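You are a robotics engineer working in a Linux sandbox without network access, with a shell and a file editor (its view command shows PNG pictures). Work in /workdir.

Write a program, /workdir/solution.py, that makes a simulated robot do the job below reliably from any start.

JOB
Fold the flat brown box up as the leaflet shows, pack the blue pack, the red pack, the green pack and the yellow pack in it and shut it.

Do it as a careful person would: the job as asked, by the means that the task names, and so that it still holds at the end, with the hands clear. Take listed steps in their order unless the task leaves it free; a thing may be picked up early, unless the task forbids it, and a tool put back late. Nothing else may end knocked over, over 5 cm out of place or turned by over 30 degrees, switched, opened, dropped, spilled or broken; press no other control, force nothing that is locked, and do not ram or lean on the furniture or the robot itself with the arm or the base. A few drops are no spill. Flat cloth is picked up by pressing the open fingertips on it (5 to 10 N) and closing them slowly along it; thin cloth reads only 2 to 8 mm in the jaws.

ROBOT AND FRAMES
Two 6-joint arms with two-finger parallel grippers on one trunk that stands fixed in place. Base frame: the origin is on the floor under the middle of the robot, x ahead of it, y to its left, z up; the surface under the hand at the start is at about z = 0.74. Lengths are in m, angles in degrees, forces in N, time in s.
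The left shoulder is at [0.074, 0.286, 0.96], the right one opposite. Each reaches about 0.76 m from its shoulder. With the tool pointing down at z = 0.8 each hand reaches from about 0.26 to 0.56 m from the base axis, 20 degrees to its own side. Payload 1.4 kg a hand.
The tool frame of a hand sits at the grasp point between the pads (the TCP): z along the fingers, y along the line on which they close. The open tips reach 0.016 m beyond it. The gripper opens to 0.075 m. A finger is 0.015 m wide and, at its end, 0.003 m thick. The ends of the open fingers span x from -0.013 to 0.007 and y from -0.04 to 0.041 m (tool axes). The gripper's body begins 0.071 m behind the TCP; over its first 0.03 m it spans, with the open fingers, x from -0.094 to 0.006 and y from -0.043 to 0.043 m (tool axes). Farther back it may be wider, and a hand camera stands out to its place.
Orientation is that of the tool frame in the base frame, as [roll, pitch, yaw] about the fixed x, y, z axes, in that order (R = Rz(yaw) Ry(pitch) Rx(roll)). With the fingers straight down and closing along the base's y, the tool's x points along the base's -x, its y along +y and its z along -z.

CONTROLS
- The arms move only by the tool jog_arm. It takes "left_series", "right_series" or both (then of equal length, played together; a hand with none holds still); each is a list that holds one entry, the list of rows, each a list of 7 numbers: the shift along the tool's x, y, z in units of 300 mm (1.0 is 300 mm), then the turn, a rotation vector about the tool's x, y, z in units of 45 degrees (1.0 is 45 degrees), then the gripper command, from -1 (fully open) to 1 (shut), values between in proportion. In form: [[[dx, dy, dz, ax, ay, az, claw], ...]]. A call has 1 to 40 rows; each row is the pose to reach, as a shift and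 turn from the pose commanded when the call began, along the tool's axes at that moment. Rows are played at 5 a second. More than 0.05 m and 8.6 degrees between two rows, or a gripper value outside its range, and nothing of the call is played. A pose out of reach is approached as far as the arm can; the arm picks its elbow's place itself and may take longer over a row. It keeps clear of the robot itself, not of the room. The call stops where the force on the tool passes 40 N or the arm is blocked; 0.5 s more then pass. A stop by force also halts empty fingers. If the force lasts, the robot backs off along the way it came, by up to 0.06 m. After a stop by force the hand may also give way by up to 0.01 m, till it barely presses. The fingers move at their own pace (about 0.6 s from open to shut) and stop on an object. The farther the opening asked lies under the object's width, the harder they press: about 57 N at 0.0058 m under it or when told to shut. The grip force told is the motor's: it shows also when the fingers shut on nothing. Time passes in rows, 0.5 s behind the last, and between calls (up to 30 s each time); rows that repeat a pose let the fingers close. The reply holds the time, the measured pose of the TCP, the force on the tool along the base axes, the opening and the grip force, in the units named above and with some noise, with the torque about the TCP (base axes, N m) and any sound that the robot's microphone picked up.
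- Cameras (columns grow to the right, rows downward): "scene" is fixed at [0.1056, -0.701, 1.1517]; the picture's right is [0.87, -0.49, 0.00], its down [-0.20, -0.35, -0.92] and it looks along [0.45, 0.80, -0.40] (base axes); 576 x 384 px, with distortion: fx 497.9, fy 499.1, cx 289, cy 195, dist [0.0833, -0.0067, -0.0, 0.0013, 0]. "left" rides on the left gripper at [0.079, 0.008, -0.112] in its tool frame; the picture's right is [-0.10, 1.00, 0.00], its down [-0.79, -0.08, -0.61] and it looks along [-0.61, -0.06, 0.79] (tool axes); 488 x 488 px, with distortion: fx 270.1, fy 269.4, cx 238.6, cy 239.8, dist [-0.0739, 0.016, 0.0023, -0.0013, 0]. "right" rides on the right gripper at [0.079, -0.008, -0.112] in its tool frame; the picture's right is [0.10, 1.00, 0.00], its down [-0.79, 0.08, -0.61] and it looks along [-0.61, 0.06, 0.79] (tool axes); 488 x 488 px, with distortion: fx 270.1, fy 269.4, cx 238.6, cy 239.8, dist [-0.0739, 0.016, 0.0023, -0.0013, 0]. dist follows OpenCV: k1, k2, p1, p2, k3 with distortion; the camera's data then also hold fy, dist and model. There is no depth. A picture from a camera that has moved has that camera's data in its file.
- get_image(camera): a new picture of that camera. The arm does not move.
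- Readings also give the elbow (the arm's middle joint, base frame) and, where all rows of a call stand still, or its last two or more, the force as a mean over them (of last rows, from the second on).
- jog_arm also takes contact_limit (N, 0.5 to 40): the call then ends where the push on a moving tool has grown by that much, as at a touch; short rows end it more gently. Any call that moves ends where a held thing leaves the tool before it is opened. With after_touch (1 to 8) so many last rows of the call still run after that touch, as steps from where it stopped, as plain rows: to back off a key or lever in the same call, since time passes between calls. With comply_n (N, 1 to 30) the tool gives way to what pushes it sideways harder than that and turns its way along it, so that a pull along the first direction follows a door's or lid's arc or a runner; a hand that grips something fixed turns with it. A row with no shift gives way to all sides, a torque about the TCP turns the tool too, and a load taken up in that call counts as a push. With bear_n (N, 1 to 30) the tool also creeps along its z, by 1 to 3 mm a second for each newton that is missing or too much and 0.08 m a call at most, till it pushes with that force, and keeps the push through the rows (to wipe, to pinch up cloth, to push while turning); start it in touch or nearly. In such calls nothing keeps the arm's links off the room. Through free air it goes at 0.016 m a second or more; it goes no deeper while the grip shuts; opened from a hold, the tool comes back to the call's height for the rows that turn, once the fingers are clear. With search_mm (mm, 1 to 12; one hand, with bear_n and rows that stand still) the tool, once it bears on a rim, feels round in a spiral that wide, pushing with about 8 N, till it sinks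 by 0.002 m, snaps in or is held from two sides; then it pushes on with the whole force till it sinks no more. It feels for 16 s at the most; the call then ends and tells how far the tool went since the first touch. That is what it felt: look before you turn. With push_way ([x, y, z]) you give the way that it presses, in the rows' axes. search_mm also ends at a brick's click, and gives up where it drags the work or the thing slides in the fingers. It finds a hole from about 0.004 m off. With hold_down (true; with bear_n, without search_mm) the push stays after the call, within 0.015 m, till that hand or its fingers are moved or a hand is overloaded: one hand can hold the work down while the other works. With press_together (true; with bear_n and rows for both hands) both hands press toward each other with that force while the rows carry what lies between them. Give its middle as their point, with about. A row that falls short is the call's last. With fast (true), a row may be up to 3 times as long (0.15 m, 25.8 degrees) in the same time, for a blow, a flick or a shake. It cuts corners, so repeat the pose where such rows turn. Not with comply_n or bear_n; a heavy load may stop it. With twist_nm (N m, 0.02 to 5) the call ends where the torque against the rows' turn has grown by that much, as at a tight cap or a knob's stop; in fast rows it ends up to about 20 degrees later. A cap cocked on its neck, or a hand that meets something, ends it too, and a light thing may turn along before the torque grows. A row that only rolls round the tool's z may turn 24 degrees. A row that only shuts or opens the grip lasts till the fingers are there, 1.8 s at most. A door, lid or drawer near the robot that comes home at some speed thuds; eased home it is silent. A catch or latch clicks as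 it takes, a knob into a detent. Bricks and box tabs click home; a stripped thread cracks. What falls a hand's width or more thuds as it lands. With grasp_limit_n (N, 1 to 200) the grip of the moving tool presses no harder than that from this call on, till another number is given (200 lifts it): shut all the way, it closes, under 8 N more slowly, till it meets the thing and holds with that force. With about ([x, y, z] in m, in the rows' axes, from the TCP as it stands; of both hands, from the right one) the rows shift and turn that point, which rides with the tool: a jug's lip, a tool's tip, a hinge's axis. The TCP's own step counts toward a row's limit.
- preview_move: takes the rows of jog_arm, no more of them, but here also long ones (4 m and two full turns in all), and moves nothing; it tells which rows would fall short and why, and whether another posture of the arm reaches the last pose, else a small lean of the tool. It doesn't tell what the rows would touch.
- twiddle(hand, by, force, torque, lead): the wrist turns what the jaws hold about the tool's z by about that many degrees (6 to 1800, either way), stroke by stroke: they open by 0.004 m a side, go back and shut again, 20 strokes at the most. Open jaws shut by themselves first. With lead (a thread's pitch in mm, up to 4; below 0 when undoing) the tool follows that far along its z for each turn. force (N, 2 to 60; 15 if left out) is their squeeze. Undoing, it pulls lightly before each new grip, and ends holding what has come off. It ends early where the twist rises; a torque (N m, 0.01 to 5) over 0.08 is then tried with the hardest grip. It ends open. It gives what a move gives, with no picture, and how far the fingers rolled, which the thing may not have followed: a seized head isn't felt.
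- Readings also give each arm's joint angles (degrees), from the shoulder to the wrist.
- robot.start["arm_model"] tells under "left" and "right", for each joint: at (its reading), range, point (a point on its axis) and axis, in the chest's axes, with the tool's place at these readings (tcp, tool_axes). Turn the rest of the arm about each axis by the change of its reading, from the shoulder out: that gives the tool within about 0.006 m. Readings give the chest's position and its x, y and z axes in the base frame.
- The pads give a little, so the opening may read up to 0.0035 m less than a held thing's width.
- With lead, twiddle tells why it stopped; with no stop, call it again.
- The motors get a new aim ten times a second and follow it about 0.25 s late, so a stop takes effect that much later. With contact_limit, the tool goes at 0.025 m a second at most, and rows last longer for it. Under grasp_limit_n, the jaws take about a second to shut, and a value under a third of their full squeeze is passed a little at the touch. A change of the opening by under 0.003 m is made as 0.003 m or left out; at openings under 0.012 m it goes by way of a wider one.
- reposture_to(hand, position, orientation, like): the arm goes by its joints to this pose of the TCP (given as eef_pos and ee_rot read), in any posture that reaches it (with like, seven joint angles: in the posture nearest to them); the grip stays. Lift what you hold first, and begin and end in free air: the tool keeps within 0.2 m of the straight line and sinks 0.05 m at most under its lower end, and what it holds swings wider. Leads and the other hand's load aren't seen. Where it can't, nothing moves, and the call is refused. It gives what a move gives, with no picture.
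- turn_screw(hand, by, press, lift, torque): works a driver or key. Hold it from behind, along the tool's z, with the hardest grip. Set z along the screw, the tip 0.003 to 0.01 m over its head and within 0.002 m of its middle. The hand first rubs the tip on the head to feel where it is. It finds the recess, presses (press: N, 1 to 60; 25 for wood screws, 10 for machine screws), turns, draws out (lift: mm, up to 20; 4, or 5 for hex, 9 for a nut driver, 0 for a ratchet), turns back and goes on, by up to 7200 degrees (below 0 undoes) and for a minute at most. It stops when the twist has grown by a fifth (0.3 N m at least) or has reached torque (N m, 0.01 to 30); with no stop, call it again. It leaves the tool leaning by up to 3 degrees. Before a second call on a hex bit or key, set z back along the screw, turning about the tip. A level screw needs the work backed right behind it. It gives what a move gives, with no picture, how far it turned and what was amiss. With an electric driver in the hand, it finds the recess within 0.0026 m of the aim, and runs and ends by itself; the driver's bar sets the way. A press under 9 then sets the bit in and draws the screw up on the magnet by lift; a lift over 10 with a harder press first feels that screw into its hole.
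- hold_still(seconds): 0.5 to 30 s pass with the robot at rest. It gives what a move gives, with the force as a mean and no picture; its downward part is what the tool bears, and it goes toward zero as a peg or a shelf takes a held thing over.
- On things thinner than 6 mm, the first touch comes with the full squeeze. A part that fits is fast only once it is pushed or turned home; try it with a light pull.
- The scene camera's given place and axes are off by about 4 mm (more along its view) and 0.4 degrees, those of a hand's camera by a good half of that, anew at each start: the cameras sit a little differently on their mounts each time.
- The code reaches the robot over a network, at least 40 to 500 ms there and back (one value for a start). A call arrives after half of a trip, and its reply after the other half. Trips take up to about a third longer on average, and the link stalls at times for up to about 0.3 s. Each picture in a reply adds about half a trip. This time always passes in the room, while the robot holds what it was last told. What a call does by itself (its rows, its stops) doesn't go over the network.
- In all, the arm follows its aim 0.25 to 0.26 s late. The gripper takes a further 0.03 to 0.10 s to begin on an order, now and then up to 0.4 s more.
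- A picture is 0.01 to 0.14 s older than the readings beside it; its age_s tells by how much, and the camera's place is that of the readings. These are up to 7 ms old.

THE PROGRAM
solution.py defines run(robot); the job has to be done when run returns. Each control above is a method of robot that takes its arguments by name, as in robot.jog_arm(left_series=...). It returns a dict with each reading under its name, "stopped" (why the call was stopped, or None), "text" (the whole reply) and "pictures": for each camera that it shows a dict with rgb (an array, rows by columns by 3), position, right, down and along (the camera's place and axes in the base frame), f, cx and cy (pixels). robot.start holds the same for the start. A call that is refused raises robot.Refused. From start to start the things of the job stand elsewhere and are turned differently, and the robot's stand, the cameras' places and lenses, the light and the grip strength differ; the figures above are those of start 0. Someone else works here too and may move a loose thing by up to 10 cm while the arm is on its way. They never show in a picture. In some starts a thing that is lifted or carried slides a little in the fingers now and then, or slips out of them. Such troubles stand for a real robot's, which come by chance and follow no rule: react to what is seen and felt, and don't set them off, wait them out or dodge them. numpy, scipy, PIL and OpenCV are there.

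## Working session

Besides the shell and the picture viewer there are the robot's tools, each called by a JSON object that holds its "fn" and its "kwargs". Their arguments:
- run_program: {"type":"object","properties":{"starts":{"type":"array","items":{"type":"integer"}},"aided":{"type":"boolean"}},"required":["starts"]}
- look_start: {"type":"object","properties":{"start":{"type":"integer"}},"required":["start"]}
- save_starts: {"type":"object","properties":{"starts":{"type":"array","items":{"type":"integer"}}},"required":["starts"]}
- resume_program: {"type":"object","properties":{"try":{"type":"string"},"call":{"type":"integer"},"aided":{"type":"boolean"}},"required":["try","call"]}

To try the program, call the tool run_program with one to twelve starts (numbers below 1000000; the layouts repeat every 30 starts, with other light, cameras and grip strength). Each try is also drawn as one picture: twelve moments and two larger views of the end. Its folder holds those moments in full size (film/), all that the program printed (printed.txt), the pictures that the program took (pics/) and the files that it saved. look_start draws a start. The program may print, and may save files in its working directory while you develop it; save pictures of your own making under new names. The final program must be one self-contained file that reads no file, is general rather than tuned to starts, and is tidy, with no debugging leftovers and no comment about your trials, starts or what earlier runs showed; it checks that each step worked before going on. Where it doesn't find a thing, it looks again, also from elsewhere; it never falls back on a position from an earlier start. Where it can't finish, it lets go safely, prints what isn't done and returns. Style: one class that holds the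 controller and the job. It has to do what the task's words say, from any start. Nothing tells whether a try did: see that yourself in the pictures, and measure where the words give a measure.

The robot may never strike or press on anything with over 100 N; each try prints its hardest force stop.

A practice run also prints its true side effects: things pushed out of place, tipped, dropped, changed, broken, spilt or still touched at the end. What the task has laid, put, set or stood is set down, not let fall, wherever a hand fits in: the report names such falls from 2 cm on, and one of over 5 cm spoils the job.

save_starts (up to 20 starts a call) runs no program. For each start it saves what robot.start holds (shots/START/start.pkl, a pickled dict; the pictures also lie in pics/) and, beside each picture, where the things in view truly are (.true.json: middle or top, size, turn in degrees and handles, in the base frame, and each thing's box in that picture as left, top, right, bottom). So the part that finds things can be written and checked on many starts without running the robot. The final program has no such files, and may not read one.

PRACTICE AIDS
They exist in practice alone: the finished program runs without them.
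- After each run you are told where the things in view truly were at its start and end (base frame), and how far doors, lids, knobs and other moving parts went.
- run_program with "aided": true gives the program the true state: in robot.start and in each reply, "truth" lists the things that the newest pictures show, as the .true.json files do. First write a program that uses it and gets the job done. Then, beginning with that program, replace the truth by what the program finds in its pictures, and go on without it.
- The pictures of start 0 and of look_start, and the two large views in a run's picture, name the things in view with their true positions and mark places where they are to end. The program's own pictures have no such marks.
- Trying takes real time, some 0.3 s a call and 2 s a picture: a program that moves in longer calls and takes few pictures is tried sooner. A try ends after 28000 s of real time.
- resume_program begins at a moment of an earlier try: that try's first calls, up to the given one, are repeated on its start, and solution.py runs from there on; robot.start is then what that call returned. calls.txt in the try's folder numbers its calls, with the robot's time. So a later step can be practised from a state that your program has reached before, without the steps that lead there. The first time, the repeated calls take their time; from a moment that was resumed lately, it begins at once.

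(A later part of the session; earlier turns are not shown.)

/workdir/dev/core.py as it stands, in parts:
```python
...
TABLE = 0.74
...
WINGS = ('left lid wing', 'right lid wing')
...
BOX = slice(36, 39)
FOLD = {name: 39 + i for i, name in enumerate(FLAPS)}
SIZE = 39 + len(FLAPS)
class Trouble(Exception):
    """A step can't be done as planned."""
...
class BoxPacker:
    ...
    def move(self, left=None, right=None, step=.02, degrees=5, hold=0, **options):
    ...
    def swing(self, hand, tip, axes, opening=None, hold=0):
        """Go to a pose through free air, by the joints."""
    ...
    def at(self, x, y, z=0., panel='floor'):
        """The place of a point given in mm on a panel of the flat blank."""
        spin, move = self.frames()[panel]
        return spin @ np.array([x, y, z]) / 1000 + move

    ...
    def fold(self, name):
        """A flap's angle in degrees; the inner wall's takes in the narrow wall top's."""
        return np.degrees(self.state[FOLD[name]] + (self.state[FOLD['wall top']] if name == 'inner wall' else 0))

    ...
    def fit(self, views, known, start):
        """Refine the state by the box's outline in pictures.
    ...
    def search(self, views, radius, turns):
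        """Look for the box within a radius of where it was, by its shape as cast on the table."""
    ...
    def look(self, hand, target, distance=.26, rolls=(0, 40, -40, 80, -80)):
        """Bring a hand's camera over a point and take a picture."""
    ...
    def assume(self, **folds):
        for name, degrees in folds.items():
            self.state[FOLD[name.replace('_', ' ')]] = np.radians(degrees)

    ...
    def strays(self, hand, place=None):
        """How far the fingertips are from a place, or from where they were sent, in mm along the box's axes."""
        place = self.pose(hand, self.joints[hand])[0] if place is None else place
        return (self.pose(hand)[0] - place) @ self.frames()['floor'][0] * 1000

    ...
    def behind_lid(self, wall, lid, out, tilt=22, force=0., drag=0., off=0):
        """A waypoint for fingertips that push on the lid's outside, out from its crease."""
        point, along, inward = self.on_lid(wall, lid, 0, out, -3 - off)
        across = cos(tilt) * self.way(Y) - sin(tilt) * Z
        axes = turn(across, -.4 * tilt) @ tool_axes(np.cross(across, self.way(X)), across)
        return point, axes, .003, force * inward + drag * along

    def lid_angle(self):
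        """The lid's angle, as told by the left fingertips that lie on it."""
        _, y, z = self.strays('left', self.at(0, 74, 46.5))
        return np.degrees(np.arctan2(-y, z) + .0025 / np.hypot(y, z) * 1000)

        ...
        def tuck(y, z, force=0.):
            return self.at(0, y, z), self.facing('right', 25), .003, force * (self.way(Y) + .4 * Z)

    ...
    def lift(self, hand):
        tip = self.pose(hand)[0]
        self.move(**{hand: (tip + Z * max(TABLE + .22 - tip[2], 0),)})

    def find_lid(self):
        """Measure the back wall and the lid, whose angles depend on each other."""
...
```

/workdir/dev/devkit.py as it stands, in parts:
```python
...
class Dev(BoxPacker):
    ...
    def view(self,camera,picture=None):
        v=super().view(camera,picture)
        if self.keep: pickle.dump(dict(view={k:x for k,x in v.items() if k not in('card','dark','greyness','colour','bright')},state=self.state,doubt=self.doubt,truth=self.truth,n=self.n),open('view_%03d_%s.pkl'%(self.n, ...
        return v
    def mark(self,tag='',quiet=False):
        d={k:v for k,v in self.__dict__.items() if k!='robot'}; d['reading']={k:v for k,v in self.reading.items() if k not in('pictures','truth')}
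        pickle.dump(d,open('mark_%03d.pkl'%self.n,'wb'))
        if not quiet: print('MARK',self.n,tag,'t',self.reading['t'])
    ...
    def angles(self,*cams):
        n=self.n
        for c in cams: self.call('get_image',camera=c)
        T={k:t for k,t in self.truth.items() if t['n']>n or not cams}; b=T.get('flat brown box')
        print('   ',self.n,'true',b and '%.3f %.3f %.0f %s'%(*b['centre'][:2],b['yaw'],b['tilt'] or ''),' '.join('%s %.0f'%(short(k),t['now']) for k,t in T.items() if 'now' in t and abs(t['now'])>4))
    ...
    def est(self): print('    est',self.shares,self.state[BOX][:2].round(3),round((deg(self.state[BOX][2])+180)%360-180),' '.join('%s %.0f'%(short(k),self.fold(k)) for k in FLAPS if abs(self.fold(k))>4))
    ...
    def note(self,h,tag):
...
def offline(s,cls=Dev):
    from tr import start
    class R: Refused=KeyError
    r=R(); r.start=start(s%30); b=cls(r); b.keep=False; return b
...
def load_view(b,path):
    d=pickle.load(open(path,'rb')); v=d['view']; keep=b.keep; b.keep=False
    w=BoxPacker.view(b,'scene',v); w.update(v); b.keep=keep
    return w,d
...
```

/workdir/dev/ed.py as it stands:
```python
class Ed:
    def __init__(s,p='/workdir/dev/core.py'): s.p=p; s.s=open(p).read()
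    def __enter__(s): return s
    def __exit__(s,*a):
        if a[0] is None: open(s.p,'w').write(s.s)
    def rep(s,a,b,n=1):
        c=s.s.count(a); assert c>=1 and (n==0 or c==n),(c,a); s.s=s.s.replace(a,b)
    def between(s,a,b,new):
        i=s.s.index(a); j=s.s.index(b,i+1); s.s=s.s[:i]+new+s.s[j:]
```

```bash
cd /workdir/dev; cat > /tmp/e.py <<'EOF'
from ed import Ed
with Ed() as e:
    e.rep("""        self.swing('left', *self.behind_lid(wall, lid, 247 - first, 35, off=42)[:3], hold=4)
        self.move(left=[self.behind_lid(wall, lid, 135, 45, off=36), self.behind_lid(wall, lid, first + 18, 45, off=18)])
""","""        tip, axes, _, _ = self.behind_lid(wall, lid, 247 - first, 35, off=42)
        self.lift('left')
        self.swing('left', np.r_[tip[:2], max(tip[2], TABLE + .21)], axes, .003, hold=3)
        self.move(left=[(tip,), self.behind_lid(wall, lid, 135, 45, off=36),
                        self.behind_lid(wall, lid, first + 18, 45, off=18)])
""")
    e.rep("""        if abs(self.lid_angle() - lid) > 6 or np.linalg.norm(self.strays('right', tuck(edge - 28, level)[0])) > 10:
""","""        if abs(self.lid_angle() - lid) > 7:
""")
    e.rep("(self.at(0, -112, 62),), tuck(edge - 28, level)], step=.01, hold=2)\n","(self.at(0, -112, 62),), tuck(edge - 28, level)], step=.01, hold=2)\n        self.move(right=tuck(edge - 22, level), hold=2)\n")
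    e.between("    def find_lid(self):","    # ---------------------------------------------------------------- the job",'''    def find_lid(self):
        """Measure the back wall and the lid, whose angles depend on each other."""
        views = [self.look('left', self.at(*spot), .3) for spot in ((-110, 50), (0, 10))] + [self.view('scene')]
        self.fit_lid(views)

    def fit_lid(self, views):
        spread, before, fits = np.zeros(SIZE), self.state, []
        spread[BOX] = .01, .01, .08
        spread[[FOLD[name] for name in ('back wall', 'lid', 'lid flap', *WINGS)]] = .15, .2, .2, .05, .05
        for wall, lid in ((88, 93), (50, 45), (48, 25), (41, 0), (22, 78)):
            self.state = before.copy()
            self.assume(back_wall=wall, lid=lid, lid_flap=55)
            self.search(views, .12, range(-24, 25, 4))
            for _ in range(2):
                shares, self.state, _ = self.fit(views, np.diag(spread ** 2), self.state)
            fits.append((np.mean(shares), self.state))
            self.note([*shares, self.fold('back wall'), self.fold('lid')], 'shares')
        share, self.state = max(fits, key=lambda fit: fit[0])
        if share < .55:
            self.state = before
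            raise Trouble('the lid is not to be seen')

''')
EOF
PYTHONPATH=/workdir/dev python3 /tmp/e.py && cat > p22.py <<'EOF'
from devkit import *
import time
for run,ns in (('080_start9',(469,485)),('079_start9',(476,501,527)),):
  fs=sorted(glob.glob('/workdir/runs/%s/view_*'%run)); 
  sc=[i for i,f in enumerate(fs) if 'scene' in f and i>=2 and 'left' in fs[i-1] and 'left' in fs[i-2]]
  for i in sc:
    b=offline(9); d0=pickle.load(open(sorted(glob.glob('/workdir/runs/%s/mark_*'%run))[0],'rb'))
    for k in ('arm','bent','lag'): setattr(b,k,d0[k])
    vs=[load_view(b,f) for f in fs[i-2:i+1]]; b.state=vs[0][1]['state'].copy(); b.truth=vs[2][1]['truth']
    b.note=lambda h,t: print('   ',np.round(h,2))
    t=time.time()
    try: b.fit_lid([v for v,_ in vs])
    except Trouble as e: print(e)
    print(fs[i][-30:],round(time.time()-t,1)); b.angles(); b.est()
EOF
python3 p22.py 2>&1 | cut -c1-170
```

```text
    [ 0.38  0.49  0.48 81.52 80.95]
    [ 0.74  0.83  0.9  49.21 36.22]
    [ 0.73  0.83  0.9  49.22 36.21]
    [ 0.74  0.83  0.9  49.24 36.19]
    [ 0.73  0.83  0.9  49.19 36.24]
/080_start9/view_471_scene.pkl 2.2
    0 true 0.438 0.185 3  LF 50 LLW 100 LFE 90 LID 36 IW 101 LBE 86 WT 78 RLW 92 BW 50 FW 90 LS 89 RFE 90 RS 89 RBE 87
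    est None [0.438 0.182] 2 FW 90 WT 90 IW 180 BW 49 LID 36 LF 51 LS 92 LFE 90 LBE 89 LLW 111 RS 90 RFE 90 RBE 86 RLW 102
    [  0.67   0.62   0.7   52.87 118.06]
    [ 0.75  0.88  0.85 49.47 38.57]
    [ 0.75  0.88  0.85 49.46 38.57]
    [ 0.75  0.88  0.85 49.47 38.57]
    [ 0.75  0.88  0.85 49.45 38.58]
/080_start9/view_487_scene.pkl 2.2
    0 true 0.439 0.158 7  LF 50 LLW 100 LFE 90 LID 39 IW 101 LBE 86 WT 78 RLW 92 BW 50 FW 90 LS 89 RFE 90 RS 89 RBE 87
    est None [0.439 0.153] 6 FW 90 WT 90 IW 180 BW 49 LID 39 LF 52 LS 92 LFE 90 LBE 90 LLW 101 RS 90 RFE 90 RBE 87 RLW 103
    [ 0.99  0.72  0.73 99.35 78.53]
    [ 0.95  0.77  0.6  88.4  -1.89]
    [ 0.91  0.52  0.6  79.35 -1.13]
    [  0.64   0.48   0.3   85.69 -83.47]
    [  0.69   0.64   0.85 121.53  51.87]
/080_start9/view_513_scene.pkl 2.2
    0 true 0.438 0.140 8  LF 85 LLW 100 LFE 90 LID 95 IW 101 LBE 89 WT 78 RLW 92 BW 87 FW 90 LS 90 RFE 90 RS 90 RBE 89
    est None [0.439 0.135] 8 FW 90 WT 90 IW 180 BW 99 LID 79 LF 71 LS 91 LFE 90 LBE 90 LLW 104 RS 92 RFE 90 RBE 87 RLW 103
    [  0.72   0.79   0.72  60.49 111.51]
    [ 0.67  0.65  0.94 61.54 42.86]
    [ 0.73  0.66  0.91 62.03 43.61]
    [ 0.72  0.65  0.93 61.42 42.82]
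    [ 0.73  0.67  0.92 62.06 43.75]
/079_start9/view_478_scene.pkl 2.3
    0 true 0.434 0.172 4  LF -5 LLW 100 LFE 90 LID 50 IW 101 LBE 86 WT 78 RLW 92 BW 51 FW 90 LS 89 RFE 90 RS 89 RBE 88
    est None [0.436 0.168] 3 FW 90 WT 90 IW 180 BW 62 LID 44 LF -10 LS 92 LFE 90 LBE 89 LLW 110 RS 89 RFE 90 RBE 84 RLW 104
    [  0.78   0.8    0.63  36.79 128.64]
    [ 0.63  0.66  0.85 28.98 61.87]
    [ 0.64  0.66  0.85 29.06 61.78]
    [ 0.63  0.67  0.85 28.8  62.05]
    [ 0.63  0.66  0.84 29.17 61.65]
/079_start9/view_503_scene.pkl 2.2
    0 true 0.433 0.195 5  LF -40 LLW 100 LFE 90 LID 79 IW 101 LBE 103 WT 78 RLW 100 BW 24 FW 90 LS 89 RFE 90 RS 89 RBE 102
    est None [0.434 0.191] 5 FW 90 WT 90 IW 180 BW 37 LID 129 LF 24 LS 92 LFE 90 LBE 89 LLW 102 RS 91 RFE 90 RBE 84 RLW 104
    [ 0.24  0.5   0.45 92.64 88.69]
    [  0.4    0.41   0.51   3.51 105.16]
    [ 0.76  0.71  0.89 31.11 37.17]
    [ 0.77  0.65  0.85 24.44 43.83]
    [ 0.28  0.14  0.69 34.01 97.7 ]
/079_start9/view_529_scene.pkl 2.2
    0 true 0.435 0.210 5  LF -77 LLW 100 LFE 90 LID 76 IW 101 LBE 103 WT 78 RLW 100 BW 11 FW 90 LS 89 RFE 90 RS 89 RBE 102
    est None [0.437 0.207] 4 FW 90 WT 90 IW 180 BW 31 LID 37 LF 106 LS 93 LFE 90 LBE 90 LLW 105 RS 88 RFE 90 RBE 86 RLW 100
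    [ 0.53  0.83  0.72 96.72 86.79]
    [ 0.82  0.63  0.91 13.7  85.57]
    [ 0.84  0.5   0.95 16.55 81.79]
    [ 0.79  0.5   0.92 14.84 78.89]
    [ 0.84  0.62  0.95 20.12 79.14]
/079_start9/view_555_scene.pkl 2.2
    0 true 0.434 0.160 8  LF -61 LLW 100 LFE 90 LID 78 IW 101 LBE 103 WT 78 RLW 100 BW 22 FW 90 LS 89 RFE 90 RS 89 RBE 103
    est None [0.435 0.156] 8 FW 90 WT 90 IW 180 BW 20 LID 79 LF 113 LS 94 LFE 90 LBE 90 LLW 103 RS 89 RFE 90 RBE 88 RLW 100
    [ 0.64  0.71  0.69 96.   80.75]
    [ 0.74  0.96  0.9  20.19 66.57]
    [ 0.74  0.96  0.9  20.42 66.34]
    [ 0.74  0.96  0.89 20.74 66.  ]
    [ 0.74  0.96  0.9  20.14 66.62]
/079_start9/view_580_scene.pkl 2.1
    0 true 0.438 0.124 9  LF -61 LLW 100 LFE 90 LID 78 IW 101 LBE 103 WT 78 RLW 100 BW 21 FW 90 LS 89 RFE 90 RS 89 RBE 103
    est None [0.438 0.121] 9 FW 90 WT 90 IW 180 BW 20 LID 67 LF 51 LS 91 LFE 90 LBE 90 LLW 103 RS 91 RFE 90 RBE 88 RLW 96
    [ 0.72  0.55  0.71 98.29 76.59]
    [ 0.72  0.94  0.91 18.32 69.2 ]
    [ 0.71  0.95  0.91 19.73 67.71]
    [ 0.75  0.52  0.9  21.69 51.29]
    [ 0.88  0.41  0.93 18.91 79.14]
/079_start9/view_606_scene.pkl 2.0
    0 true 0.440 0.094 12  LF -61 LLW 100 LFE 90 LID 78 IW 101 LBE 103 WT 78 RLW 100 BW 21 FW 90 LS 89 RFE 90 RS 89 RBE 103
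    est None [0.441 0.092] 12 FW 90 WT 90 IW 180 BW 18 LID 69 LF 46 LS 89 LFE 90 LBE 90 LLW 103 RS 90 RFE 90 RBE 88 RLW 94
    [ 0.56  0.76  0.51 94.11 78.83]
    [ 0.79  0.89  0.93 20.93 78.44]
    [ 0.79  0.89  0.93 20.93 78.44]
    [  0.3    0.13   0.58  21.94 -14.71]
    [ 0.83  0.9   0.95 21.21 78.18]
/079_start9/view_632_scene.pkl 2.0
    0 true 0.445 0.055 15  LF -61 LLW 100 LFE 90 LID 78 IW 101 LBE 103 WT 78 RLW 100 BW 22 FW 90 LS 89 RFE 90 RS 89 RBE 103
    est None [0.446 0.054] 15 FW 90 WT 90 IW 180 BW 21 LID 78 LF 118 LS 89 LFE 90 LBE 91 LLW 103 RS 89 RFE 90 RBE 88 RLW 99
    [  0.65   0.74   0.57 100.31  74.36]
    [ 0.81  0.88  0.91 21.25 77.41]
    [ 0.65  0.74  0.84 57.38 26.7 ]
    [ 0.29  0.24  0.56 26.16  1.45]
    [ 0.81  0.88  0.95 21.87 76.94]
/079_start9/view_652_scene.pkl 2.1
    0 true 0.448 0.030 18  LF -61 LLW 100 LFE 90 LID 78 IW 101 LBE 103 WT 78 RLW 100 BW 21 FW 90 LS 89 RFE 90 RS 89 RBE 103
    est None [0.449 0.029] 18 FW 90 WT 90 IW 180 BW 22 LID 77 LF 69 LS 93 LFE 90 LBE 90 LLW 100 RS 88 RFE 90 RBE 88 RLW 100
```

```bash
cd /workdir/dev; cat > /tmp/e.py <<'EOF'
from ed import Ed
with Ed() as e:
    e.rep("""        self.fit_lid(views)

    def fit_lid(self, views):
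""","")
    e.rep("""                shares, self.state, _ = self.fit(views, np.diag(spread ** 2), self.state)
            fits.append((np.mean(shares), self.state))
            self.note([*shares, self.fold('back wall'), self.fold('lid')], 'shares')
""","""                shares, self.state, _ = self.fit(views, np.diag(spread ** 2), self.state)
            if self.fold('back wall') < 105 and self.fold('lid') < 105:
                fits.append((np.mean(shares), self.state))
""")
    e.rep("share, self.state = max(fits, key=lambda fit: fit[0])","share, self.state = max(fits, key=lambda fit: fit[0], default=(0, before))\n        self.note([share], 'shares')")
    e.rep("""        for _ in range(4):
            self.mark('before close')
""","""        for _ in range(3):
            if self.at(0, 0)[1] < .07:
                raise Trouble('the box has been pushed too far')
            self.mark('before close')
""")
EOF
PYTHONPATH=/workdir/dev python3 /tmp/e.py && python3 -c "import core" && cd .. && ./mk2 '' '' 'top|lifted|squeezed|over|folded|entered' ''
```

```text
(no output)
```

{"fn": "run_program", "kwargs": {"starts": [1,23,26,3,12,17], "aided": true}}

```text
start 1: the program ran to its end; ended at 274 s after 165 calls; force stops 1, the hardest at 40 N; side effects: none; picture: runs/081_start1/film.png
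truly, at the start (base frame, m): flat brown box middle [0.413, 0.143, 0.741], turned 153.0 degrees; blue pack middle [0.305, -0.24, 0.755], turned -100.0 degrees; flat brown box inside top [0.413, 0.141, 0.743], turned 153.0 degrees; red pack middle [0.537, -0.199, 0.754], turned 136.0 degrees; green pack middle [0.42, -0.195, 0.75], turned -67.0 degrees; yellow pack middle [0.577, 0.003, 0.749], turned -115.0 degrees; flat brown box right back ear middle [0.264, 0.111, 0.741], turned to 0.0 degrees (shut 90.0, open 0.0); flat brown box back wall middle [0.369, 0.057, 0.741], turned to -0.0 degrees (shut 90.0, open 0.0); flat brown box right lid wing middle [0.229, 0.022, 0.741], turned to 0.0 degrees (shut 90.0, open 0.0); flat brown box right side middle [0.307, 0.197, 0.741], turned to 0.0 degrees (shut 90.0, open 0.0); flat brown box lid middle [0.327, -0.025, 0.741], turned to 0.0 degrees (shut 90.0, open 0.0); flat brown box lid flap middle [0.287, -0.102, 0.741], turned to 0.0 degrees (shut 90.0, open 0.0); flat brown box left lid wing middle [0.423, -0.077, 0.741], turned to 0.0 degrees (shut 90.0, open 0.0); flat brown box left back ear middle [0.475, 0.003, 0.741], turned to 0.0 degrees (shut 90.0, open 0.0); flat brown box right front ear middle [0.353, 0.285, 0.741], turned to -0.0 degrees (shut 90.0, open 0.0); flat brown box front wall middle [0.458, 0.229, 0.741], turned to -0.0 degrees (shut 90.0, open 0.0)
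truly, at the end (base frame, m): flat brown box middle [0.418, 0.292, 0.742], turned 91.0 degrees; blue pack middle [0.305, -0.24, 0.755], turned -100.0 degrees; flat brown box inside top [0.416, 0.292, 0.743], turned 91.0 degrees; red pack middle [0.537, -0.199, 0.754], turned 136.0 degrees; green pack middle [0.42, -0.195, 0.75], turned -67.0 degrees; yellow pack middle [0.577, 0.003, 0.749], turned -115.0 degrees; flat brown box right back ear middle [0.32, 0.392, 0.764], turned to -8.8 degrees (shut 90.0, open 0.0); flat brown box right side middle [0.416, 0.391, 0.764], turned to 85.1 degrees (shut 90.0, open 0.0); flat brown box right lid wing middle [0.225, 0.397, 0.742], turned to 0.1 degrees (shut 90.0, open 0.0); flat brown box back wall middle [0.321, 0.29, 0.742], turned to 0.0 degrees (shut 90.0, open 0.0); flat brown box lid middle [0.23, 0.288, 0.741], turned to -0.0 degrees (shut 90.0, open 0.0); flat brown box right front ear middle [0.515, 0.397, 0.764], turned to -8.6 degrees (shut 90.0, open 0.0); flat brown box lid flap middle [0.143, 0.286, 0.741], turned to 0.0 degrees (shut 90.0, open 0.0); flat brown box front wall middle [0.515, 0.294, 0.742], turned to 0.2 degrees (shut 90.0, open 0.0); flat brown box left back ear middle [0.325, 0.171, 0.742], turned to 0.8 degrees (shut 90.0, open 0.0); flat brown box wall top middle [0.541, 0.295, 0.742], turned to -0.0 degrees (shut 90.0, open 0.0)
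truly, parts that move: flat brown box right back ear turns from 90 (shut) to 0 (open) degrees: 0 at the start, -26.9 to 0.1 on the way, -8.8 at the end; flat brown box back wall turns from 90 (shut) to 0 (open) degrees: -0 at the start, -0.1 to 0.9 on the way, 0 at the end; flat brown box right lid wing turns from 90 (shut) to 0 (open) degrees: 0 at the start, 0 to 0.1 on the way, 0.1 at the end; flat brown box right side turns from 90 (shut) to 0 (open) degrees: 0 at the start, 0 to 148.1 on the way, 85.1 at the end; flat brown box lid turns from 90 (shut) to 0 (open) degrees: 0 at the start, -0.1 to 0.2 on the way, -0 at the end; flat brown box lid flap turns from 90 (shut) to 0 (open) degrees: 0 at the start, 0 to 0 on the way, 0 at the end; flat brown box left lid wing turns from 90 (shut) to 0 (open) degrees: 0 at the start, 0 to 0.1 on the way, 0.1 at the end; flat brown box left back ear turns from 90 (shut) to 0 (open) degrees: 0 at the start, 0 to 0.8 on the way, 0.8 at the end

start 23: the program ran to its end; ended at 1103 s after 500 calls; force stops 0; side effects: none; picture: runs/081_start23/film.png
truly, at the start (base frame, m): flat brown box middle [0.496, 0.146, 0.741], turned -172.0 degrees; blue pack middle [0.513, -0.234, 0.755], turned -163.0 degrees; flat brown box inside top [0.496, 0.144, 0.743], turned -172.0 degrees; red pack middle [0.436, -0.333, 0.754], turned 69.0 degrees; green pack middle [0.678, -0.323, 0.75], turned -90.0 degrees; yellow pack middle [0.621, -0.192, 0.749], turned 38.0 degrees; flat brown box right side middle [0.378, 0.129, 0.741], turned to 0.0 degrees (shut 90.0, open 0.0); flat brown box right back ear middle [0.392, 0.034, 0.741], turned to 0.0 degrees (shut 90.0, open 0.0); flat brown box right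 front ear middle [0.364, 0.228, 0.741], turned to -0.0 degrees (shut 90.0, open 0.0); flat brown box right lid wing middle [0.415, -0.058, 0.741], turned to 0.0 degrees (shut 90.0, open 0.0); flat brown box back wall middle [0.509, 0.05, 0.741], turned to -0.0 degrees (shut 90.0, open 0.0); flat brown box front wall middle [0.482, 0.242, 0.741], turned to -0.0 degrees (shut 90.0, open 0.0); flat brown box lid middle [0.522, -0.04, 0.741], turned to 0.0 degrees (shut 90.0, open 0.0); flat brown box wall top middle [0.478, 0.268, 0.741], turned to -0.0 degrees (shut 90.0, open 0.0); flat brown box inner wall middle [0.475, 0.293, 0.741], turned to 0.0 degrees (shut 90.0, open 0.0); flat brown box lid flap middle [0.535, -0.126, 0.741], turned to 0.0 degrees (shut 90.0, open 0.0)
truly, at the end (base frame, m): flat brown box middle [0.418, 0.177, 0.741], turned -3.0 degrees; flat brown box inside top [0.418, 0.179, 0.743], turned -3.0 degrees; flat brown box left back ear middle [0.35, 0.252, 0.764], turned to 89.4 degrees (shut 90.0, open 0.0); flat brown box back wall middle [0.422, 0.252, 0.764], turned to 87.3 degrees (shut 90.0, open 0.0); flat brown box left lid wing middle [0.33, 0.186, 0.769], turned to 100.5 degrees (shut 90.0, open 0.0); flat brown box lid middle [0.419, 0.184, 0.786], turned to 93.3 degrees (shut 90.0, open 0.0); flat brown box left side middle [0.322, 0.182, 0.764], turned to 89.6 degrees (shut 90.0, open 0.0); flat brown box wall top middle [0.415, 0.106, 0.787], turned to 78.6 degrees (shut 90.0, open 0.0); flat brown box right side middle [0.515, 0.173, 0.764], turned to 89.6 degrees (shut 90.0, open 0.0); flat brown box inner wall middle [0.415, 0.11, 0.766], turned to 100.3 degrees (shut 90.0, open 0.0); flat brown box front wall middle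 [0.415, 0.103, 0.764], turned to 89.5 degrees (shut 90.0, open 0.0)
truly, parts that move: flat brown box right side turns from 90 (shut) to 0 (open) degrees: 0 at the start, 0 to 149.8 on the way, 89.6 at the end; flat brown box right back ear turns from 90 (shut) to 0 (open) degrees: 0 at the start, -32.6 to 153.2 on the way, 90 at the end; flat brown box right front ear turns from 90 (shut) to 0 (open) degrees: -0 at the start, -32 to 150.5 on the way, 89.6 at the end; flat brown box right lid wing turns from 90 (shut) to 0 (open) degrees: 0 at the start, 0 to 172 on the way, 91.5 at the end; flat brown box back wall turns from 90 (shut) to 0 (open) degrees: -0 at the start, -0.9 to 90.6 on the way, 87.3 at the end; flat brown box front wall turns from 90 (shut) to 0 (open) degrees: -0 at the start, -0.1 to 91.2 on the way, 89.5 at the end; flat brown box lid turns from 90 (shut) to 0 (open) degrees: 0 at the start, -0.2 to 93.6 on the way, 93.3 at the end; flat brown box wall top turns from 90 (shut) to 0 (open) degrees: -0 at the start, -0 to 80.4 on the way, 78.6 at the end

start 26: the program ran to its end; ended at 737 s after 343 calls; force stops 0; side effects: kit box inner is still touched; picture: runs/081_start26/film.png
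truly, at the start (base frame, m): flat brown box middle [0.54, 0.18, 0.741], turned 30.0 degrees; blue pack middle [0.749, -0.097, 0.755], turned 84.0 degrees; flat brown box inside top [0.539, 0.182, 0.743], turned 30.0 degrees; red pack middle [0.411, -0.072, 0.754], turned -83.0 degrees; green pack middle [0.597, -0.142, 0.75], turned 157.0 degrees; yellow pack middle [0.66, -0.031, 0.749], turned -105.0 degrees; flat brown box left back ear middle [0.389, 0.205, 0.741], turned to 0.0 degrees (shut 90.0, open 0.0); flat brown box left lid wing middle [0.351, 0.293, 0.741], turned to 0.0 degrees (shut 90.0, open 0.0); flat brown box left side middle [0.436, 0.121, 0.741], turned to 0.0 degrees (shut 90.0, open 0.0); flat brown box back wall middle [0.492, 0.265, 0.741], turned to -0.0 degrees (shut 90.0, open 0.0); flat brown box lid middle [0.447, 0.344, 0.741], turned to -0.0 degrees (shut 90.0, open 0.0); flat brown box lid flap middle [0.404, 0.42, 0.741], turned to 0.0 degrees (shut 90.0, open 0.0); flat brown box left front ear middle [0.486, 0.035, 0.741], turned to -0.0 degrees (shut 90.0, open 0.0); flat brown box right back ear middle [0.596, 0.323, 0.741], turned to 0.0 degrees (shut 90.0, open 0.0); flat brown box front wall middle [0.588, 0.096, 0.741], turned to -0.0 degrees (shut 90.0, open 0.0); flat brown box right lid wing middle [0.54, 0.4, 0.741], turned to 0.0 degrees (shut 90.0, open 0.0)
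truly, at the end (base frame, m): flat brown box middle [0.224, 0.097, 0.137], turned 125.0 degrees; blue pack middle [0.749, -0.097, 0.755], turned 84.0 degrees; red pack middle [0.421, -0.182, 0.754], turned -113.0 degrees; green pack middle [0.597, -0.142, 0.75], turned 157.0 degrees; yellow pack middle [0.66, -0.031, 0.749], turned -105.0 degrees
truly, parts that move: flat brown box left back ear turns from 90 (shut) to 0 (open) degrees: 0 at the start, -24.8 to 153.2 on the way, 85.8 at the end; flat brown box left lid wing turns from 90 (shut) to 0 (open) degrees: 0 at the start, 0 to 0.1 on the way, 0.1 at the end; flat brown box left side turns from 90 (shut) to 0 (open) degrees: 0 at the start, 0 to 144.9 on the way, 82.1 at the end; flat brown box back wall turns from 90 (shut) to 0 (open) degrees: -0 at the start, -1.2 to 5 on the way, -1.2 at the end; flat brown box lid turns from 90 (shut) to 0 (open) degrees: -0 at the start, -0.1 to 0.2 on the way, 0 at the end; flat brown box lid flap turns from 90 (shut) to 0 (open) degrees: 0 at the start, 0 to 0 on the way, 0 at the end; flat brown box left front ear turns from 90 (shut) to 0 (open) degrees: -0 at the start, -24.8 to 140.4 on the way, 77.4 at the end; flat brown box right back ear turns from 90 (shut) to 0 (open) degrees: 0 at the start, -10.1 to 154.8 on the way, 86.7 at the end

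start 3: the program ran to its end; ended at 617 s after 233 calls; force stops 1, the hardest at 40 N; side effects: none; picture: runs/081_start3/film.png
truly, at the start (base frame, m): flat brown box middle [0.463, 0.147, 0.741], turned -2.0 degrees; blue pack middle [0.45, -0.101, 0.755], turned 168.0 degrees; flat brown box inside top [0.463, 0.149, 0.743], turned -2.0 degrees; red pack middle [0.664, -0.182, 0.754], turned 59.0 degrees; green pack middle [0.379, -0.196, 0.75], turned -75.0 degrees; yellow pack middle [0.549, -0.13, 0.749], turned -102.0 degrees; flat brown box left front ear middle [0.342, 0.051, 0.741], turned to -0.0 degrees (shut 90.0, open 0.0); flat brown box left side middle [0.344, 0.15, 0.741], turned to 0.0 degrees (shut 90.0, open 0.0); flat brown box inner wall middle [0.459, -0.001, 0.741], turned to 0.0 degrees (shut 90.0, open 0.0); flat brown box wall top middle [0.46, 0.025, 0.741], turned to -0.0 degrees (shut 90.0, open 0.0); flat brown box left back ear middle [0.347, 0.246, 0.741], turned to 0.0 degrees (shut 90.0, open 0.0); flat brown box front wall middle [0.461, 0.05, 0.741], turned to -0.0 degrees (shut 90.0, open 0.0); flat brown box back wall middle [0.466, 0.244, 0.741], turned to -0.0 degrees (shut 90.0, open 0.0); flat brown box right front ear middle [0.58, 0.045, 0.741], turned to -0.0 degrees (shut 90.0, open 0.0); flat brown box left lid wing middle [0.359, 0.341, 0.741], turned to 0.0 degrees (shut 90.0, open 0.0); flat brown box right side middle [0.582, 0.144, 0.741], turned to 0.0 degrees (shut 90.0, open 0.0)
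truly, at the end (base frame, m): flat brown box middle [0.444, 0.304, 0.742], turned -3.0 degrees; blue pack middle [0.45, -0.101, 0.755], turned 168.0 degrees; flat brown box inside top [0.444, 0.306, 0.743], turned -3.0 degrees; red pack middle [0.664, -0.182, 0.754], turned 59.0 degrees; green pack middle [0.379, -0.196, 0.75], turned -75.0 degrees; yellow pack middle [0.549, -0.13, 0.749], turned -102.0 degrees; flat brown box left back ear middle [0.375, 0.378, 0.767], turned to 93.2 degrees (shut 90.0, open 0.0); flat brown box left side middle [0.346, 0.31, 0.764], turned to 83.6 degrees (shut 90.0, open 0.0); flat brown box left lid wing middle [0.347, 0.502, 0.742], turned to 0.1 degrees (shut 90.0, open 0.0); flat brown box back wall middle [0.45, 0.401, 0.742], turned to -0.1 degrees (shut 90.0, open 0.0); flat brown box left front ear middle [0.336, 0.212, 0.763], turned to -7.6 degrees (shut 90.0, open 0.0); flat brown box lid middle [0.456, 0.492, 0.742], turned to 0.1 degrees (shut 90.0, open 0.0); flat brown box right back ear middle [0.532, 0.373, 0.773], turned to 81.8 degrees (shut 90.0, open 0.0); flat brown box front wall middle [0.439, 0.208, 0.742], turned to 0.1 degrees (shut 90.0, open 0.0); flat brown box lid flap middle [0.461, 0.579, 0.742], turned to 0.0 degrees (shut 90.0, open 0.0); flat brown box right side middle [0.551, 0.298, 0.762], turned to 64.0 degrees (shut 90.0, open 0.0)
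truly, parts that move: flat brown box left front ear turns from 90 (shut) to 0 (open) degrees: -0 at the start, -23.1 to 0.1 on the way, -7.6 at the end; flat brown box left side turns from 90 (shut) to 0 (open) degrees: 0 at the start, 0 to 145.9 on the way, 83.6 at the end; flat brown box inner wall turns from 90 (shut) to 0 (open) degrees: 0 at the start, 0 to 0 on the way, 0 at the end; flat brown box wall top turns from 90 (shut) to 0 (open) degrees: -0 at the start, -0.1 to -0 on the way, 0 at the end; flat brown box left back ear turns from 90 (shut) to 0 (open) degrees: 0 at the start, -23.3 to 164.8 on the way, 93.2 at the end; flat brown box front wall turns from 90 (shut) to 0 (open) degrees: -0 at the start, -0.1 to 0.6 on the way, 0.1 at the end; flat brown box back wall turns from 90 (shut) to 0 (open) degrees: -0 at the start, -0.2 to 3.4 on the way, -0.1 at the end; flat brown box right front ear turns from 90 (shut) to 0 (open) degrees: -0 at the start, -15.9 to 0.1 on the way, -3.4 at the end

start 12: the program ran to its end; ended at 1150 s after 515 calls; force stops 1, the hardest at 40 N; side effects: none; picture: runs/081_start12/film.png
truly, at the start (base frame, m): flat brown box middle [0.434, 0.06, 0.741], turned -6.0 degrees; blue pack middle [0.308, -0.255, 0.755], turned 132.0 degrees; flat brown box inside top [0.434, 0.062, 0.743], turned -6.0 degrees; red pack middle [0.574, -0.11, 0.754], turned 68.0 degrees; green pack middle [0.426, -0.224, 0.75], turned 37.0 degrees; yellow pack middle [0.595, -0.311, 0.749], turned 161.0 degrees; flat brown box left side middle [0.316, 0.073, 0.741], turned to 0.0 degrees (shut 90.0, open 0.0); flat brown box left front ear middle [0.305, -0.025, 0.741], turned to -0.0 degrees (shut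 90.0, open 0.0); flat brown box left back ear middle [0.327, 0.169, 0.741], turned to 0.0 degrees (shut 90.0, open 0.0); flat brown box inner wall middle [0.417, -0.087, 0.741], turned to 0.0 degrees (shut 90.0, open 0.0); flat brown box front wall middle [0.423, -0.036, 0.741], turned to -0.0 degrees (shut 90.0, open 0.0); flat brown box back wall middle [0.445, 0.156, 0.741], turned to -0.0 degrees (shut 90.0, open 0.0); flat brown box wall top middle [0.42, -0.062, 0.741], turned to -0.0 degrees (shut 90.0, open 0.0); flat brown box left lid wing middle [0.347, 0.262, 0.741], turned to 0.0 degrees (shut 90.0, open 0.0); flat brown box lid middle [0.455, 0.247, 0.741], turned to 0.0 degrees (shut 90.0, open 0.0); flat brown box right side middle [0.552, 0.047, 0.741], turned to 0.0 degrees (shut 90.0, open 0.0)
truly, at the end (base frame, m): flat brown box inside top [0.423, 0.18, 0.743], turned -1.0 degrees; flat brown box left back ear middle [0.354, 0.251, 0.764], turned to 89.4 degrees (shut 90.0, open 0.0); flat brown box back wall middle [0.425, 0.253, 0.764], turned to 87.4 degrees (shut 90.0, open 0.0); flat brown box left lid wing middle [0.334, 0.185, 0.766], turned to 100.6 degrees (shut 90.0, open 0.0); flat brown box left side middle [0.327, 0.18, 0.764], turned to 90.2 degrees (shut 90.0, open 0.0); flat brown box lid middle [0.423, 0.185, 0.783], turned to 95.3 degrees (shut 90.0, open 0.0); flat brown box wall top middle [0.421, 0.107, 0.787], turned to 77.3 degrees (shut 90.0, open 0.0); flat brown box right side middle [0.52, 0.176, 0.764], turned to 89.7 degrees (shut 90.0, open 0.0); flat brown box inner wall middle [0.422, 0.111, 0.766], turned to 101.5 degrees (shut 90.0, open 0.0); flat brown box front wall middle [0.421, 0.104, 0.764], turned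 to 89.5 degrees (shut 90.0, open 0.0)
truly, parts that move: flat brown box left side turns from 90 (shut) to 0 (open) degrees: 0 at the start, 0 to 149.1 on the way, 90.2 at the end; flat brown box left front ear turns from 90 (shut) to 0 (open) degrees: -0 at the start, -29.5 to 138.5 on the way, 89.6 at the end; flat brown box left back ear turns from 90 (shut) to 0 (open) degrees: 0 at the start, -30 to 152.4 on the way, 89.4 at the end; flat brown box inner wall turns from 90 (shut) to 0 (open) degrees: 0 at the start, 0 to 122.7 on the way, 101.5 at the end; flat brown box front wall turns from 90 (shut) to 0 (open) degrees: -0 at the start, -0.1 to 91.9 on the way, 89.5 at the end; flat brown box back wall turns from 90 (shut) to 0 (open) degrees: -0 at the start, -0.4 to 90.6 on the way, 87.4 at the end; flat brown box wall top turns from 90 (shut) to 0 (open) degrees: -0 at the start, -0 to 79.5 on the way, 77.3 at the end; flat brown box left lid wing turns from 90 (shut) to 0 (open) degrees: 0 at the start, 0 to 172 on the way, 100.6 at the end

start 17: the program ran to its end; ended at 1115 s after 524 calls; force stops 0; side effects: none; picture: runs/081_start17/film.png
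truly, at the start (base frame, m): flat brown box middle [0.441, 0.08, 0.741], turned 10.0 degrees; blue pack middle [0.666, -0.133, 0.755], turned 75.0 degrees; flat brown box inside top [0.441, 0.081, 0.743], turned 10.0 degrees; red pack middle [0.438, -0.145, 0.754], turned -161.0 degrees; green pack middle [0.532, -0.23, 0.75], turned -23.0 degrees; yellow pack middle [0.305, -0.158, 0.749], turned 62.0 degrees; flat brown box left side middle [0.324, 0.059, 0.741], turned to 0.0 degrees (shut 90.0, open 0.0); flat brown box left back ear middle [0.307, 0.153, 0.741], turned to 0.0 degrees (shut 90.0, open 0.0); flat brown box back wall middle [0.424, 0.175, 0.741], turned to -0.0 degrees (shut 90.0, open 0.0); flat brown box left front ear middle [0.341, -0.039, 0.741], turned to -0.0 degrees (shut 90.0, open 0.0); flat brown box left lid wing middle [0.3, 0.249, 0.741], turned to 0.0 degrees (shut 90.0, open 0.0); flat brown box inner wall middle [0.467, -0.066, 0.741], turned to 0.0 degrees (shut 90.0, open 0.0); flat brown box front wall middle [0.458, -0.015, 0.741], turned to -0.0 degrees (shut 90.0, open 0.0); flat brown box lid middle [0.408, 0.265, 0.741], turned to 0.0 degrees (shut 90.0, open 0.0); flat brown box wall top middle [0.463, -0.041, 0.741], turned to -0.0 degrees (shut 90.0, open 0.0); flat brown box right side middle [0.558, 0.101, 0.741], turned to 0.0 degrees (shut 90.0, open 0.0)
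truly, at the end (base frame, m): flat brown box left back ear middle [0.359, 0.243, 0.764], turned to 89.7 degrees (shut 90.0, open 0.0); flat brown box back wall middle [0.43, 0.245, 0.764], turned to 87.4 degrees (shut 90.0, open 0.0); flat brown box left lid wing middle [0.339, 0.177, 0.768], turned to 100.5 degrees (shut 90.0, open 0.0); flat brown box left side middle [0.331, 0.172, 0.764], turned to 89.6 degrees (shut 90.0, open 0.0); flat brown box lid middle [0.428, 0.177, 0.784], turned to 94.3 degrees (shut 90.0, open 0.0); flat brown box wall top middle [0.426, 0.099, 0.787], turned to 77.6 degrees (shut 90.0, open 0.0); flat brown box right side middle [0.525, 0.168, 0.764], turned to 89.6 degrees (shut 90.0, open 0.0); flat brown box inner wall middle [0.426, 0.103, 0.766], turned to 101.3 degrees (shut 90.0, open 0.0); flat brown box front wall middle [0.426, 0.096, 0.764], turned to 89.5 degrees (shut 90.0, open 0.0)
truly, parts that move: flat brown box left side turns from 90 (shut) to 0 (open) degrees: 0 at the start, 0 to 149.8 on the way, 89.6 at the end; flat brown box left back ear turns from 90 (shut) to 0 (open) degrees: 0 at the start, -32.3 to 161.1 on the way, 89.7 at the end; flat brown box back wall turns from 90 (shut) to 0 (open) degrees: -0 at the start, -0.1 to 90.7 on the way, 87.4 at the end; flat brown box left front ear turns from 90 (shut) to 0 (open) degrees: -0 at the start, -31.8 to 138.4 on the way, 89.6 at the end; flat brown box left lid wing turns from 90 (shut) to 0 (open) degrees: 0 at the start, 0 to 172 on the way, 100.5 at the end; flat brown box inner wall turns from 90 (shut) to 0 (open) degrees: 0 at the start, 0 to 124.1 on the way, 101.3 at the end; flat brown box front wall turns from 90 (shut) to 0 (open) degrees: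 -0 at the start, -0.1 to 91.8 on the way, 89.5 at the end; flat brown box lid turns from 90 (shut) to 0 (open) degrees: 0 at the start, -0.2 to 94.3 on the way, 94.3 at the end
```

```bash
cd /workdir; ./s 081 'DONE|TROUBLE|Interrupted|Not done' 150 40
```

```text
## runs/081_start1
MARK 20 DONE find the box t 30.2
 TROUBLE 23 a move was cut short: stopped in row 13 (left hand): the force on the tool passed its limit at 40 N (the readings are from after the stop)
 TROUBLE 56 the right side is not in the fingers
 TROUBLE 62 the right side is not in the fingers
 TROUBLE 68 the right side is not in the fingers
 TROUBLE 74 the right side is not in the fingers
 TROUBLE 80 the right side is not in the fingers
 TROUBLE 86 the right side is not in the fingers
 TROUBLE 92 the right side is not in the fingers
 TROUBLE 98 the right side is not in the fingers
Interrupted, as the box does not slide into place.
 TROUBLE 116 the right side is not in the fingers
 TROUBLE 122 the right side is not in the fingers
 TROUBLE 128 the right side is not in the fingers
 TROUBLE 134 the right side is not in the fingers
 TROUBLE 147 the right side is not in the fingers
 TROUBLE 153 the right side is not in the fingers
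Interrupted, as the box does not slide into place.
Not done: fold the sides up, fold the ears in, clear the table, lock the front wall, fold the wings and the flap, raise the back wall, pack the blue p
## runs/081_start12
MARK 20 DONE find the box t 32.5
MARK 83 DONE fold the sides up t 173.8
MARK 162 DONE fold the ears in t 396.2
MARK 184 DONE clear the table t 443.2
 TROUBLE 248 a move was cut short: stopped in row 2 (right hand): the force on the tool passed its limit at 40 N (the readings are from after the stop
MARK 308 DONE lock the front wall t 686.3
MARK 363 DONE fold the wings and the flap t 817.3
MARK 385 DONE raise the back wall t 872.0
MARK 410 DONE pack the blue pack t 927.8
 TROUBLE 431 the red pack is not where it was put
MARK 433 DONE pack the red pack t 979.9
MARK 454 DONE pack the green pack t 1024.2
 TROUBLE 475 the yellow pack is not where it was put
MARK 483 DONE pack the yellow pack t 1085.1
MARK 509 DONE shut the lid t 1143.0
## runs/081_start17
MARK 20 DONE find the box t 29.5
 TROUBLE 43 the left side is not in the fingers
 TROUBLE 49 the left side is not in the fingers
 TROUBLE 55 the left side is not in the fingers
 TROUBLE 61 the left side is not in the fingers
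 TROUBLE 67 the left side is not in the fingers
 TROUBLE 73 the left side is not in the fingers
 TROUBLE 79 the left side is not in the fingers
 TROUBLE 85 the left side is not in the fingers
Interrupted, as the box does not slide into place.
 TROUBLE 96 the left side is not in the fingers
 TROUBLE 102 the left side is not in the fingers
MARK 141 DONE fold the sides up t 240.1
 TROUBLE 202 the right side is not in the fingers
MARK 219 DONE fold the ears in t 469.6
MARK 243 DONE clear the table t 513.4
 TROUBLE 246 the left side is not in the fingers
 TROUBLE 252 the right side is not in the fingers
 TROUBLE 265 the left side is not in the fingers
MARK 320 DONE lock the front wall t 662.8
 TROUBLE 323 a move was cut short: stopped in row 28 (left hand): the arm was blocked; the commanded pose is now the measured one
MARK 381 DONE fold the wings and the flap t 806.3
MARK 403 DONE raise the back wall t 868.1
MARK 426 DONE pack the blue pack t 917.3
MARK 447 DONE pack the red pack t 961.9
MARK 468 DONE pack the green pack t 1006.3
MARK 489 DONE pack the yellow pack t 1050.1
MARK 519 DONE shut the lid t 1109.0
## runs/081_start23
MARK 20 DONE find the box t 34.1
MARK 104 DONE fold the sides up t 202.8
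MARK 184 DONE fold the ears in t 434.9
MARK 196 DONE clear the table t 461.7
MARK 282 DONE lock the front wall t 629.3
MARK 337 DONE fold the wings and the flap t 757.9
MARK 354 DONE raise the back wall t 801.1
 TROUBLE 369 the blue pack is out of reach
MARK 392 DONE pack the blue pack t 879.5
MARK 413 DONE pack the red pack t 926.4
MARK 434 DONE pack the green pack t 974.1
 TROUBLE 455 the yellow pack is not where it was put
MARK 463 DONE pack the yellow pack t 1034.1
MARK 495 DONE shut the lid t 1096.8
## runs/081_start26
MARK 20 DONE find the box t 33.2
 TROUBLE 49 the left side is not in the fingers
 TROUBLE 55 the left side is not in the fingers
 TROUBLE 61 the left side is not in the fingers
MARK 100 DONE fold the sides up t 204.3
 TROUBLE 161 the left side is not in the fingers
 TROUBLE 167 the left side is not in the fingers
 TROUBLE 173 the left side is not in the fingers
 TROUBLE 179 the left side is not in the fingers
 TROUBLE 192 the right side is not in the fingers
MARK 209 DONE fold the ears in t 481.4
MARK 221 DONE clear the table t 511.5
 TROUBLE 266 a move was cut short: out of reach
 TROUBLE 278 the left side is not in the fingers
 TROUBLE 284 the right side is not in the fingers
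 TROUBLE 290 the left side is not in the fingers
 TROUBLE 296 the left side is not in the fingers
 TROUBLE 302 the left side is not in the fingers
 TROUBLE 308 the left side is not in the fingers
Interrupted, as the box is not to be seen.
 TROUBLE 331 the left hand cannot look at [0.137 0.327 0.74 ]
 TROUBLE 333 a move was cut short: out of reach
Interrupted, as the left hand cannot look at [0.137 0.327 0.74 ].
 TROUBLE 339 the left hand cannot look at [0.137 0.327 0.74 ]
Not done: lock the front wall, fold the wings and the flap, raise the back wall, pack the blue pack, pack the red pack, pack the green pack, pack the 
## runs/081_start3
MARK 20 DONE find the box t 35.9
 TROUBLE 23 a move was cut short: stopped in row 19 (left hand): the force on the tool passed its limit at 40 N (the readings are from after the stop)
MARK 99 DONE fold the sides up t 213.5
 TROUBLE 138 the right side is not in the fingers
Interrupted, as the right back ear does not stay folded in.
Interrupted, as the right back ear does not stay folded in.
Not done: fold the ears in, clear the table, lock the front wall, fold the wings and the flap, raise the back wall, pack the blue pack, pack the red p
```

```bash
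cd /workdir; for s in 1 17 26 3; do echo "## $s"; grep -B1 "not in the fingers" runs/081_start$s/out.txt | grep gripped | sed -e 's/  */ /g' -e 's/err.*F/F/' | cut -c1-90 | head -7; done; grep -h "^gripped" runs/081_start{12,23,17}/out.txt | sed -e 's/  */ /g' -e 's/err.*F/F/' | cut -c1-90 | awk '$0 ~ /w [0-9]\./' | head -24
```

```text
## 1
gripped 56 l tip [106.9 2.8 19.5] F [0. 0. 1.] w 9.9 N 0.1
gripped 62 l tip [107.2 4.1 16.5] F [-0. 0. 0.] w 14.4 N 0.1
gripped 68 l tip [106.5 3.3 19.8] F [ 0. -0. 0.] w 9.9 N 0.1
gripped 74 l tip [110.9 3.9 18. ] F [-0. -0. 1.] w 9.9 N 0.0
gripped 80 l tip [109.9 4. 17.3] F [-0. 0. 0.] w 11.0 N 0.0
gripped 86 l tip [109.9 5.2 20.2] F [-0. -0. 1.] w 10.6 N 0.0
gripped 92 l tip [109.5 4.3 19. ] F [ 0. -0. 0.] w 9.9 N 0.0
## 17
gripped 43 l tip [-100. 2. 17.7] F [0. 0. 1.] w 9.9 N 0.0
gripped 49 l tip [-100.8 2.6 18.8] F [-0. 0. 0.] w 9.9 N 0.0
gripped 55 l tip [-100.7 1.9 18.4] F [0. 0. 1.] w 10.0 N 0.1
gripped 61 l tip [-99.5 2.7 17. ] F [-0. 0. 1.] w 10.5 N 0.1
gripped 67 l tip [-100.9 3.3 17.4] F [ 0. -0. 1.] w 9.5 N 0.1
gripped 73 l tip [-100.6 3.3 18.6] F [ 0. -0. 0.] w 12.8 N 0.0
gripped 79 l tip [-100.1 2.4 18.2] F [0. 0. 1.] w 10.5 N 0.2
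## 26
gripped 49 l tip [-100. 2.7 17.4] F [0. 0. 0.] w 10.1 N 0.0
gripped 55 l tip [-99.3 1.6 19.8] F [-0. -0. 0.] w 10.0 N 0.0
gripped 61 l tip [-99.8 1.8 17.4] F [-1. -0. 1.] w 10.1 N 0.1
gripped 161 l tip [-102.5 -0.1 16.9] F [-0. -0. 1.] w 9.9 N 0.3
gripped 167 l tip [-103.6 0.7 17. ] F [ 0. -0. 1.] w 10.1 N 0.0
gripped 173 l tip [-105. 0.8 16.5] F [ 0. -0. 1.] w 9.5 N 0.0
gripped 179 l tip [-104. 1.5 17. ] F [-0. -0. 0.] w 9.1 N 0.1
## 3
gripped 138 l tip [94.3 7.2 18.1] F [1. 0. 0.] w 9.7 N 0.0
gripped 44 l tip [-100.8 0.4 17.8] F [-0. -0. 0.] w 2.8 N 12.9
gripped 86 l tip [-104.2 1.7 17.1] F [0. 0. 1.] w 3.5 N 7.2
gripped 123 l tip [-101.8 1.2 15.1] F [-0. 0. 1.] w 2.5 N 34.1
gripped 144 l tip [90.5 0.5 18. ] F [-0. 0. 1.] w 2.2 N 51.3
gripped 187 l tip [-102.3 1.2 15.9] F [-0. 0. 1.] w 2.4 N 32.2
gripped 194 l tip [92.7 -0.3 19.1] F [-0. -0. 1.] w 2.4 N 31.3
gripped 208 l tip [-105. -0.5 15.7] F [-0. -0. 1.] w 2.6 N 33.2
gripped 258 l tip [90.7 1.6 14.5] F [-0. -0. 1.] w 2.4 N 31.0
gripped 265 l tip [-104.1 4. 14.2] F [0. 0. 1.] w 2.4 N 36.5
gripped 366 l tip [-104.4 3.6 12.3] F [-0. 0. 2.] w 2.3 N 31.5
gripped 43 l tip [98.7 -2.2 18.4] F [-0. 0. 1.] w 2.5 N 35.9
gripped 50 l tip [101.4 0.4 17.4] F [-0. -0. 1.] w 2.3 N 38.9
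gripped 57 l tip [97.6 4.8 17.9] F [-0. -0. 0.] w 2.5 N 32.3
gripped 64 l tip [95.8 2.9 19.4] F [0. 0. 1.] w 2.5 N 21.2
gripped 71 l tip [96.6 -0.3 20.7] F [-0. -0. 1.] w 2.5 N 33.1
gripped 137 l tip [-99.7 -0.7 17. ] F [ 0. -0. 1.] w 2.5 N 24.4
gripped 165 l tip [92.5 1. 21.9] F [-0. -0. 2.] w 2.5 N 27.5
gripped 199 l tip [-103. 2.5 17.2] F [0. 0. 1.] w 2.3 N 50.0
gripped 206 l tip [91.5 0.5 19.2] F [-0. 0. 1.] w 2.5 N 27.3
gripped 220 l tip [-102.9 0.7 17.4] F [ 0. -0. 1.] w 2.5 N 32.0
gripped 43 l tip [-100. 2. 17.7] F [0. 0. 1.] w 9.9 N 0.0
gripped 49 l tip [-100.8 2.6 18.8] F [-0. 0. 0.] w 9.9 N 0.0
gripped 67 l tip [-100.9 3.3 17.4] F [ 0. -0. 1.] w 9.5 N 0.1
gripped 102 l tip [-99.8 2.7 18.6] F [ 0. -0. 0.] w 9.9 N 0.0
```

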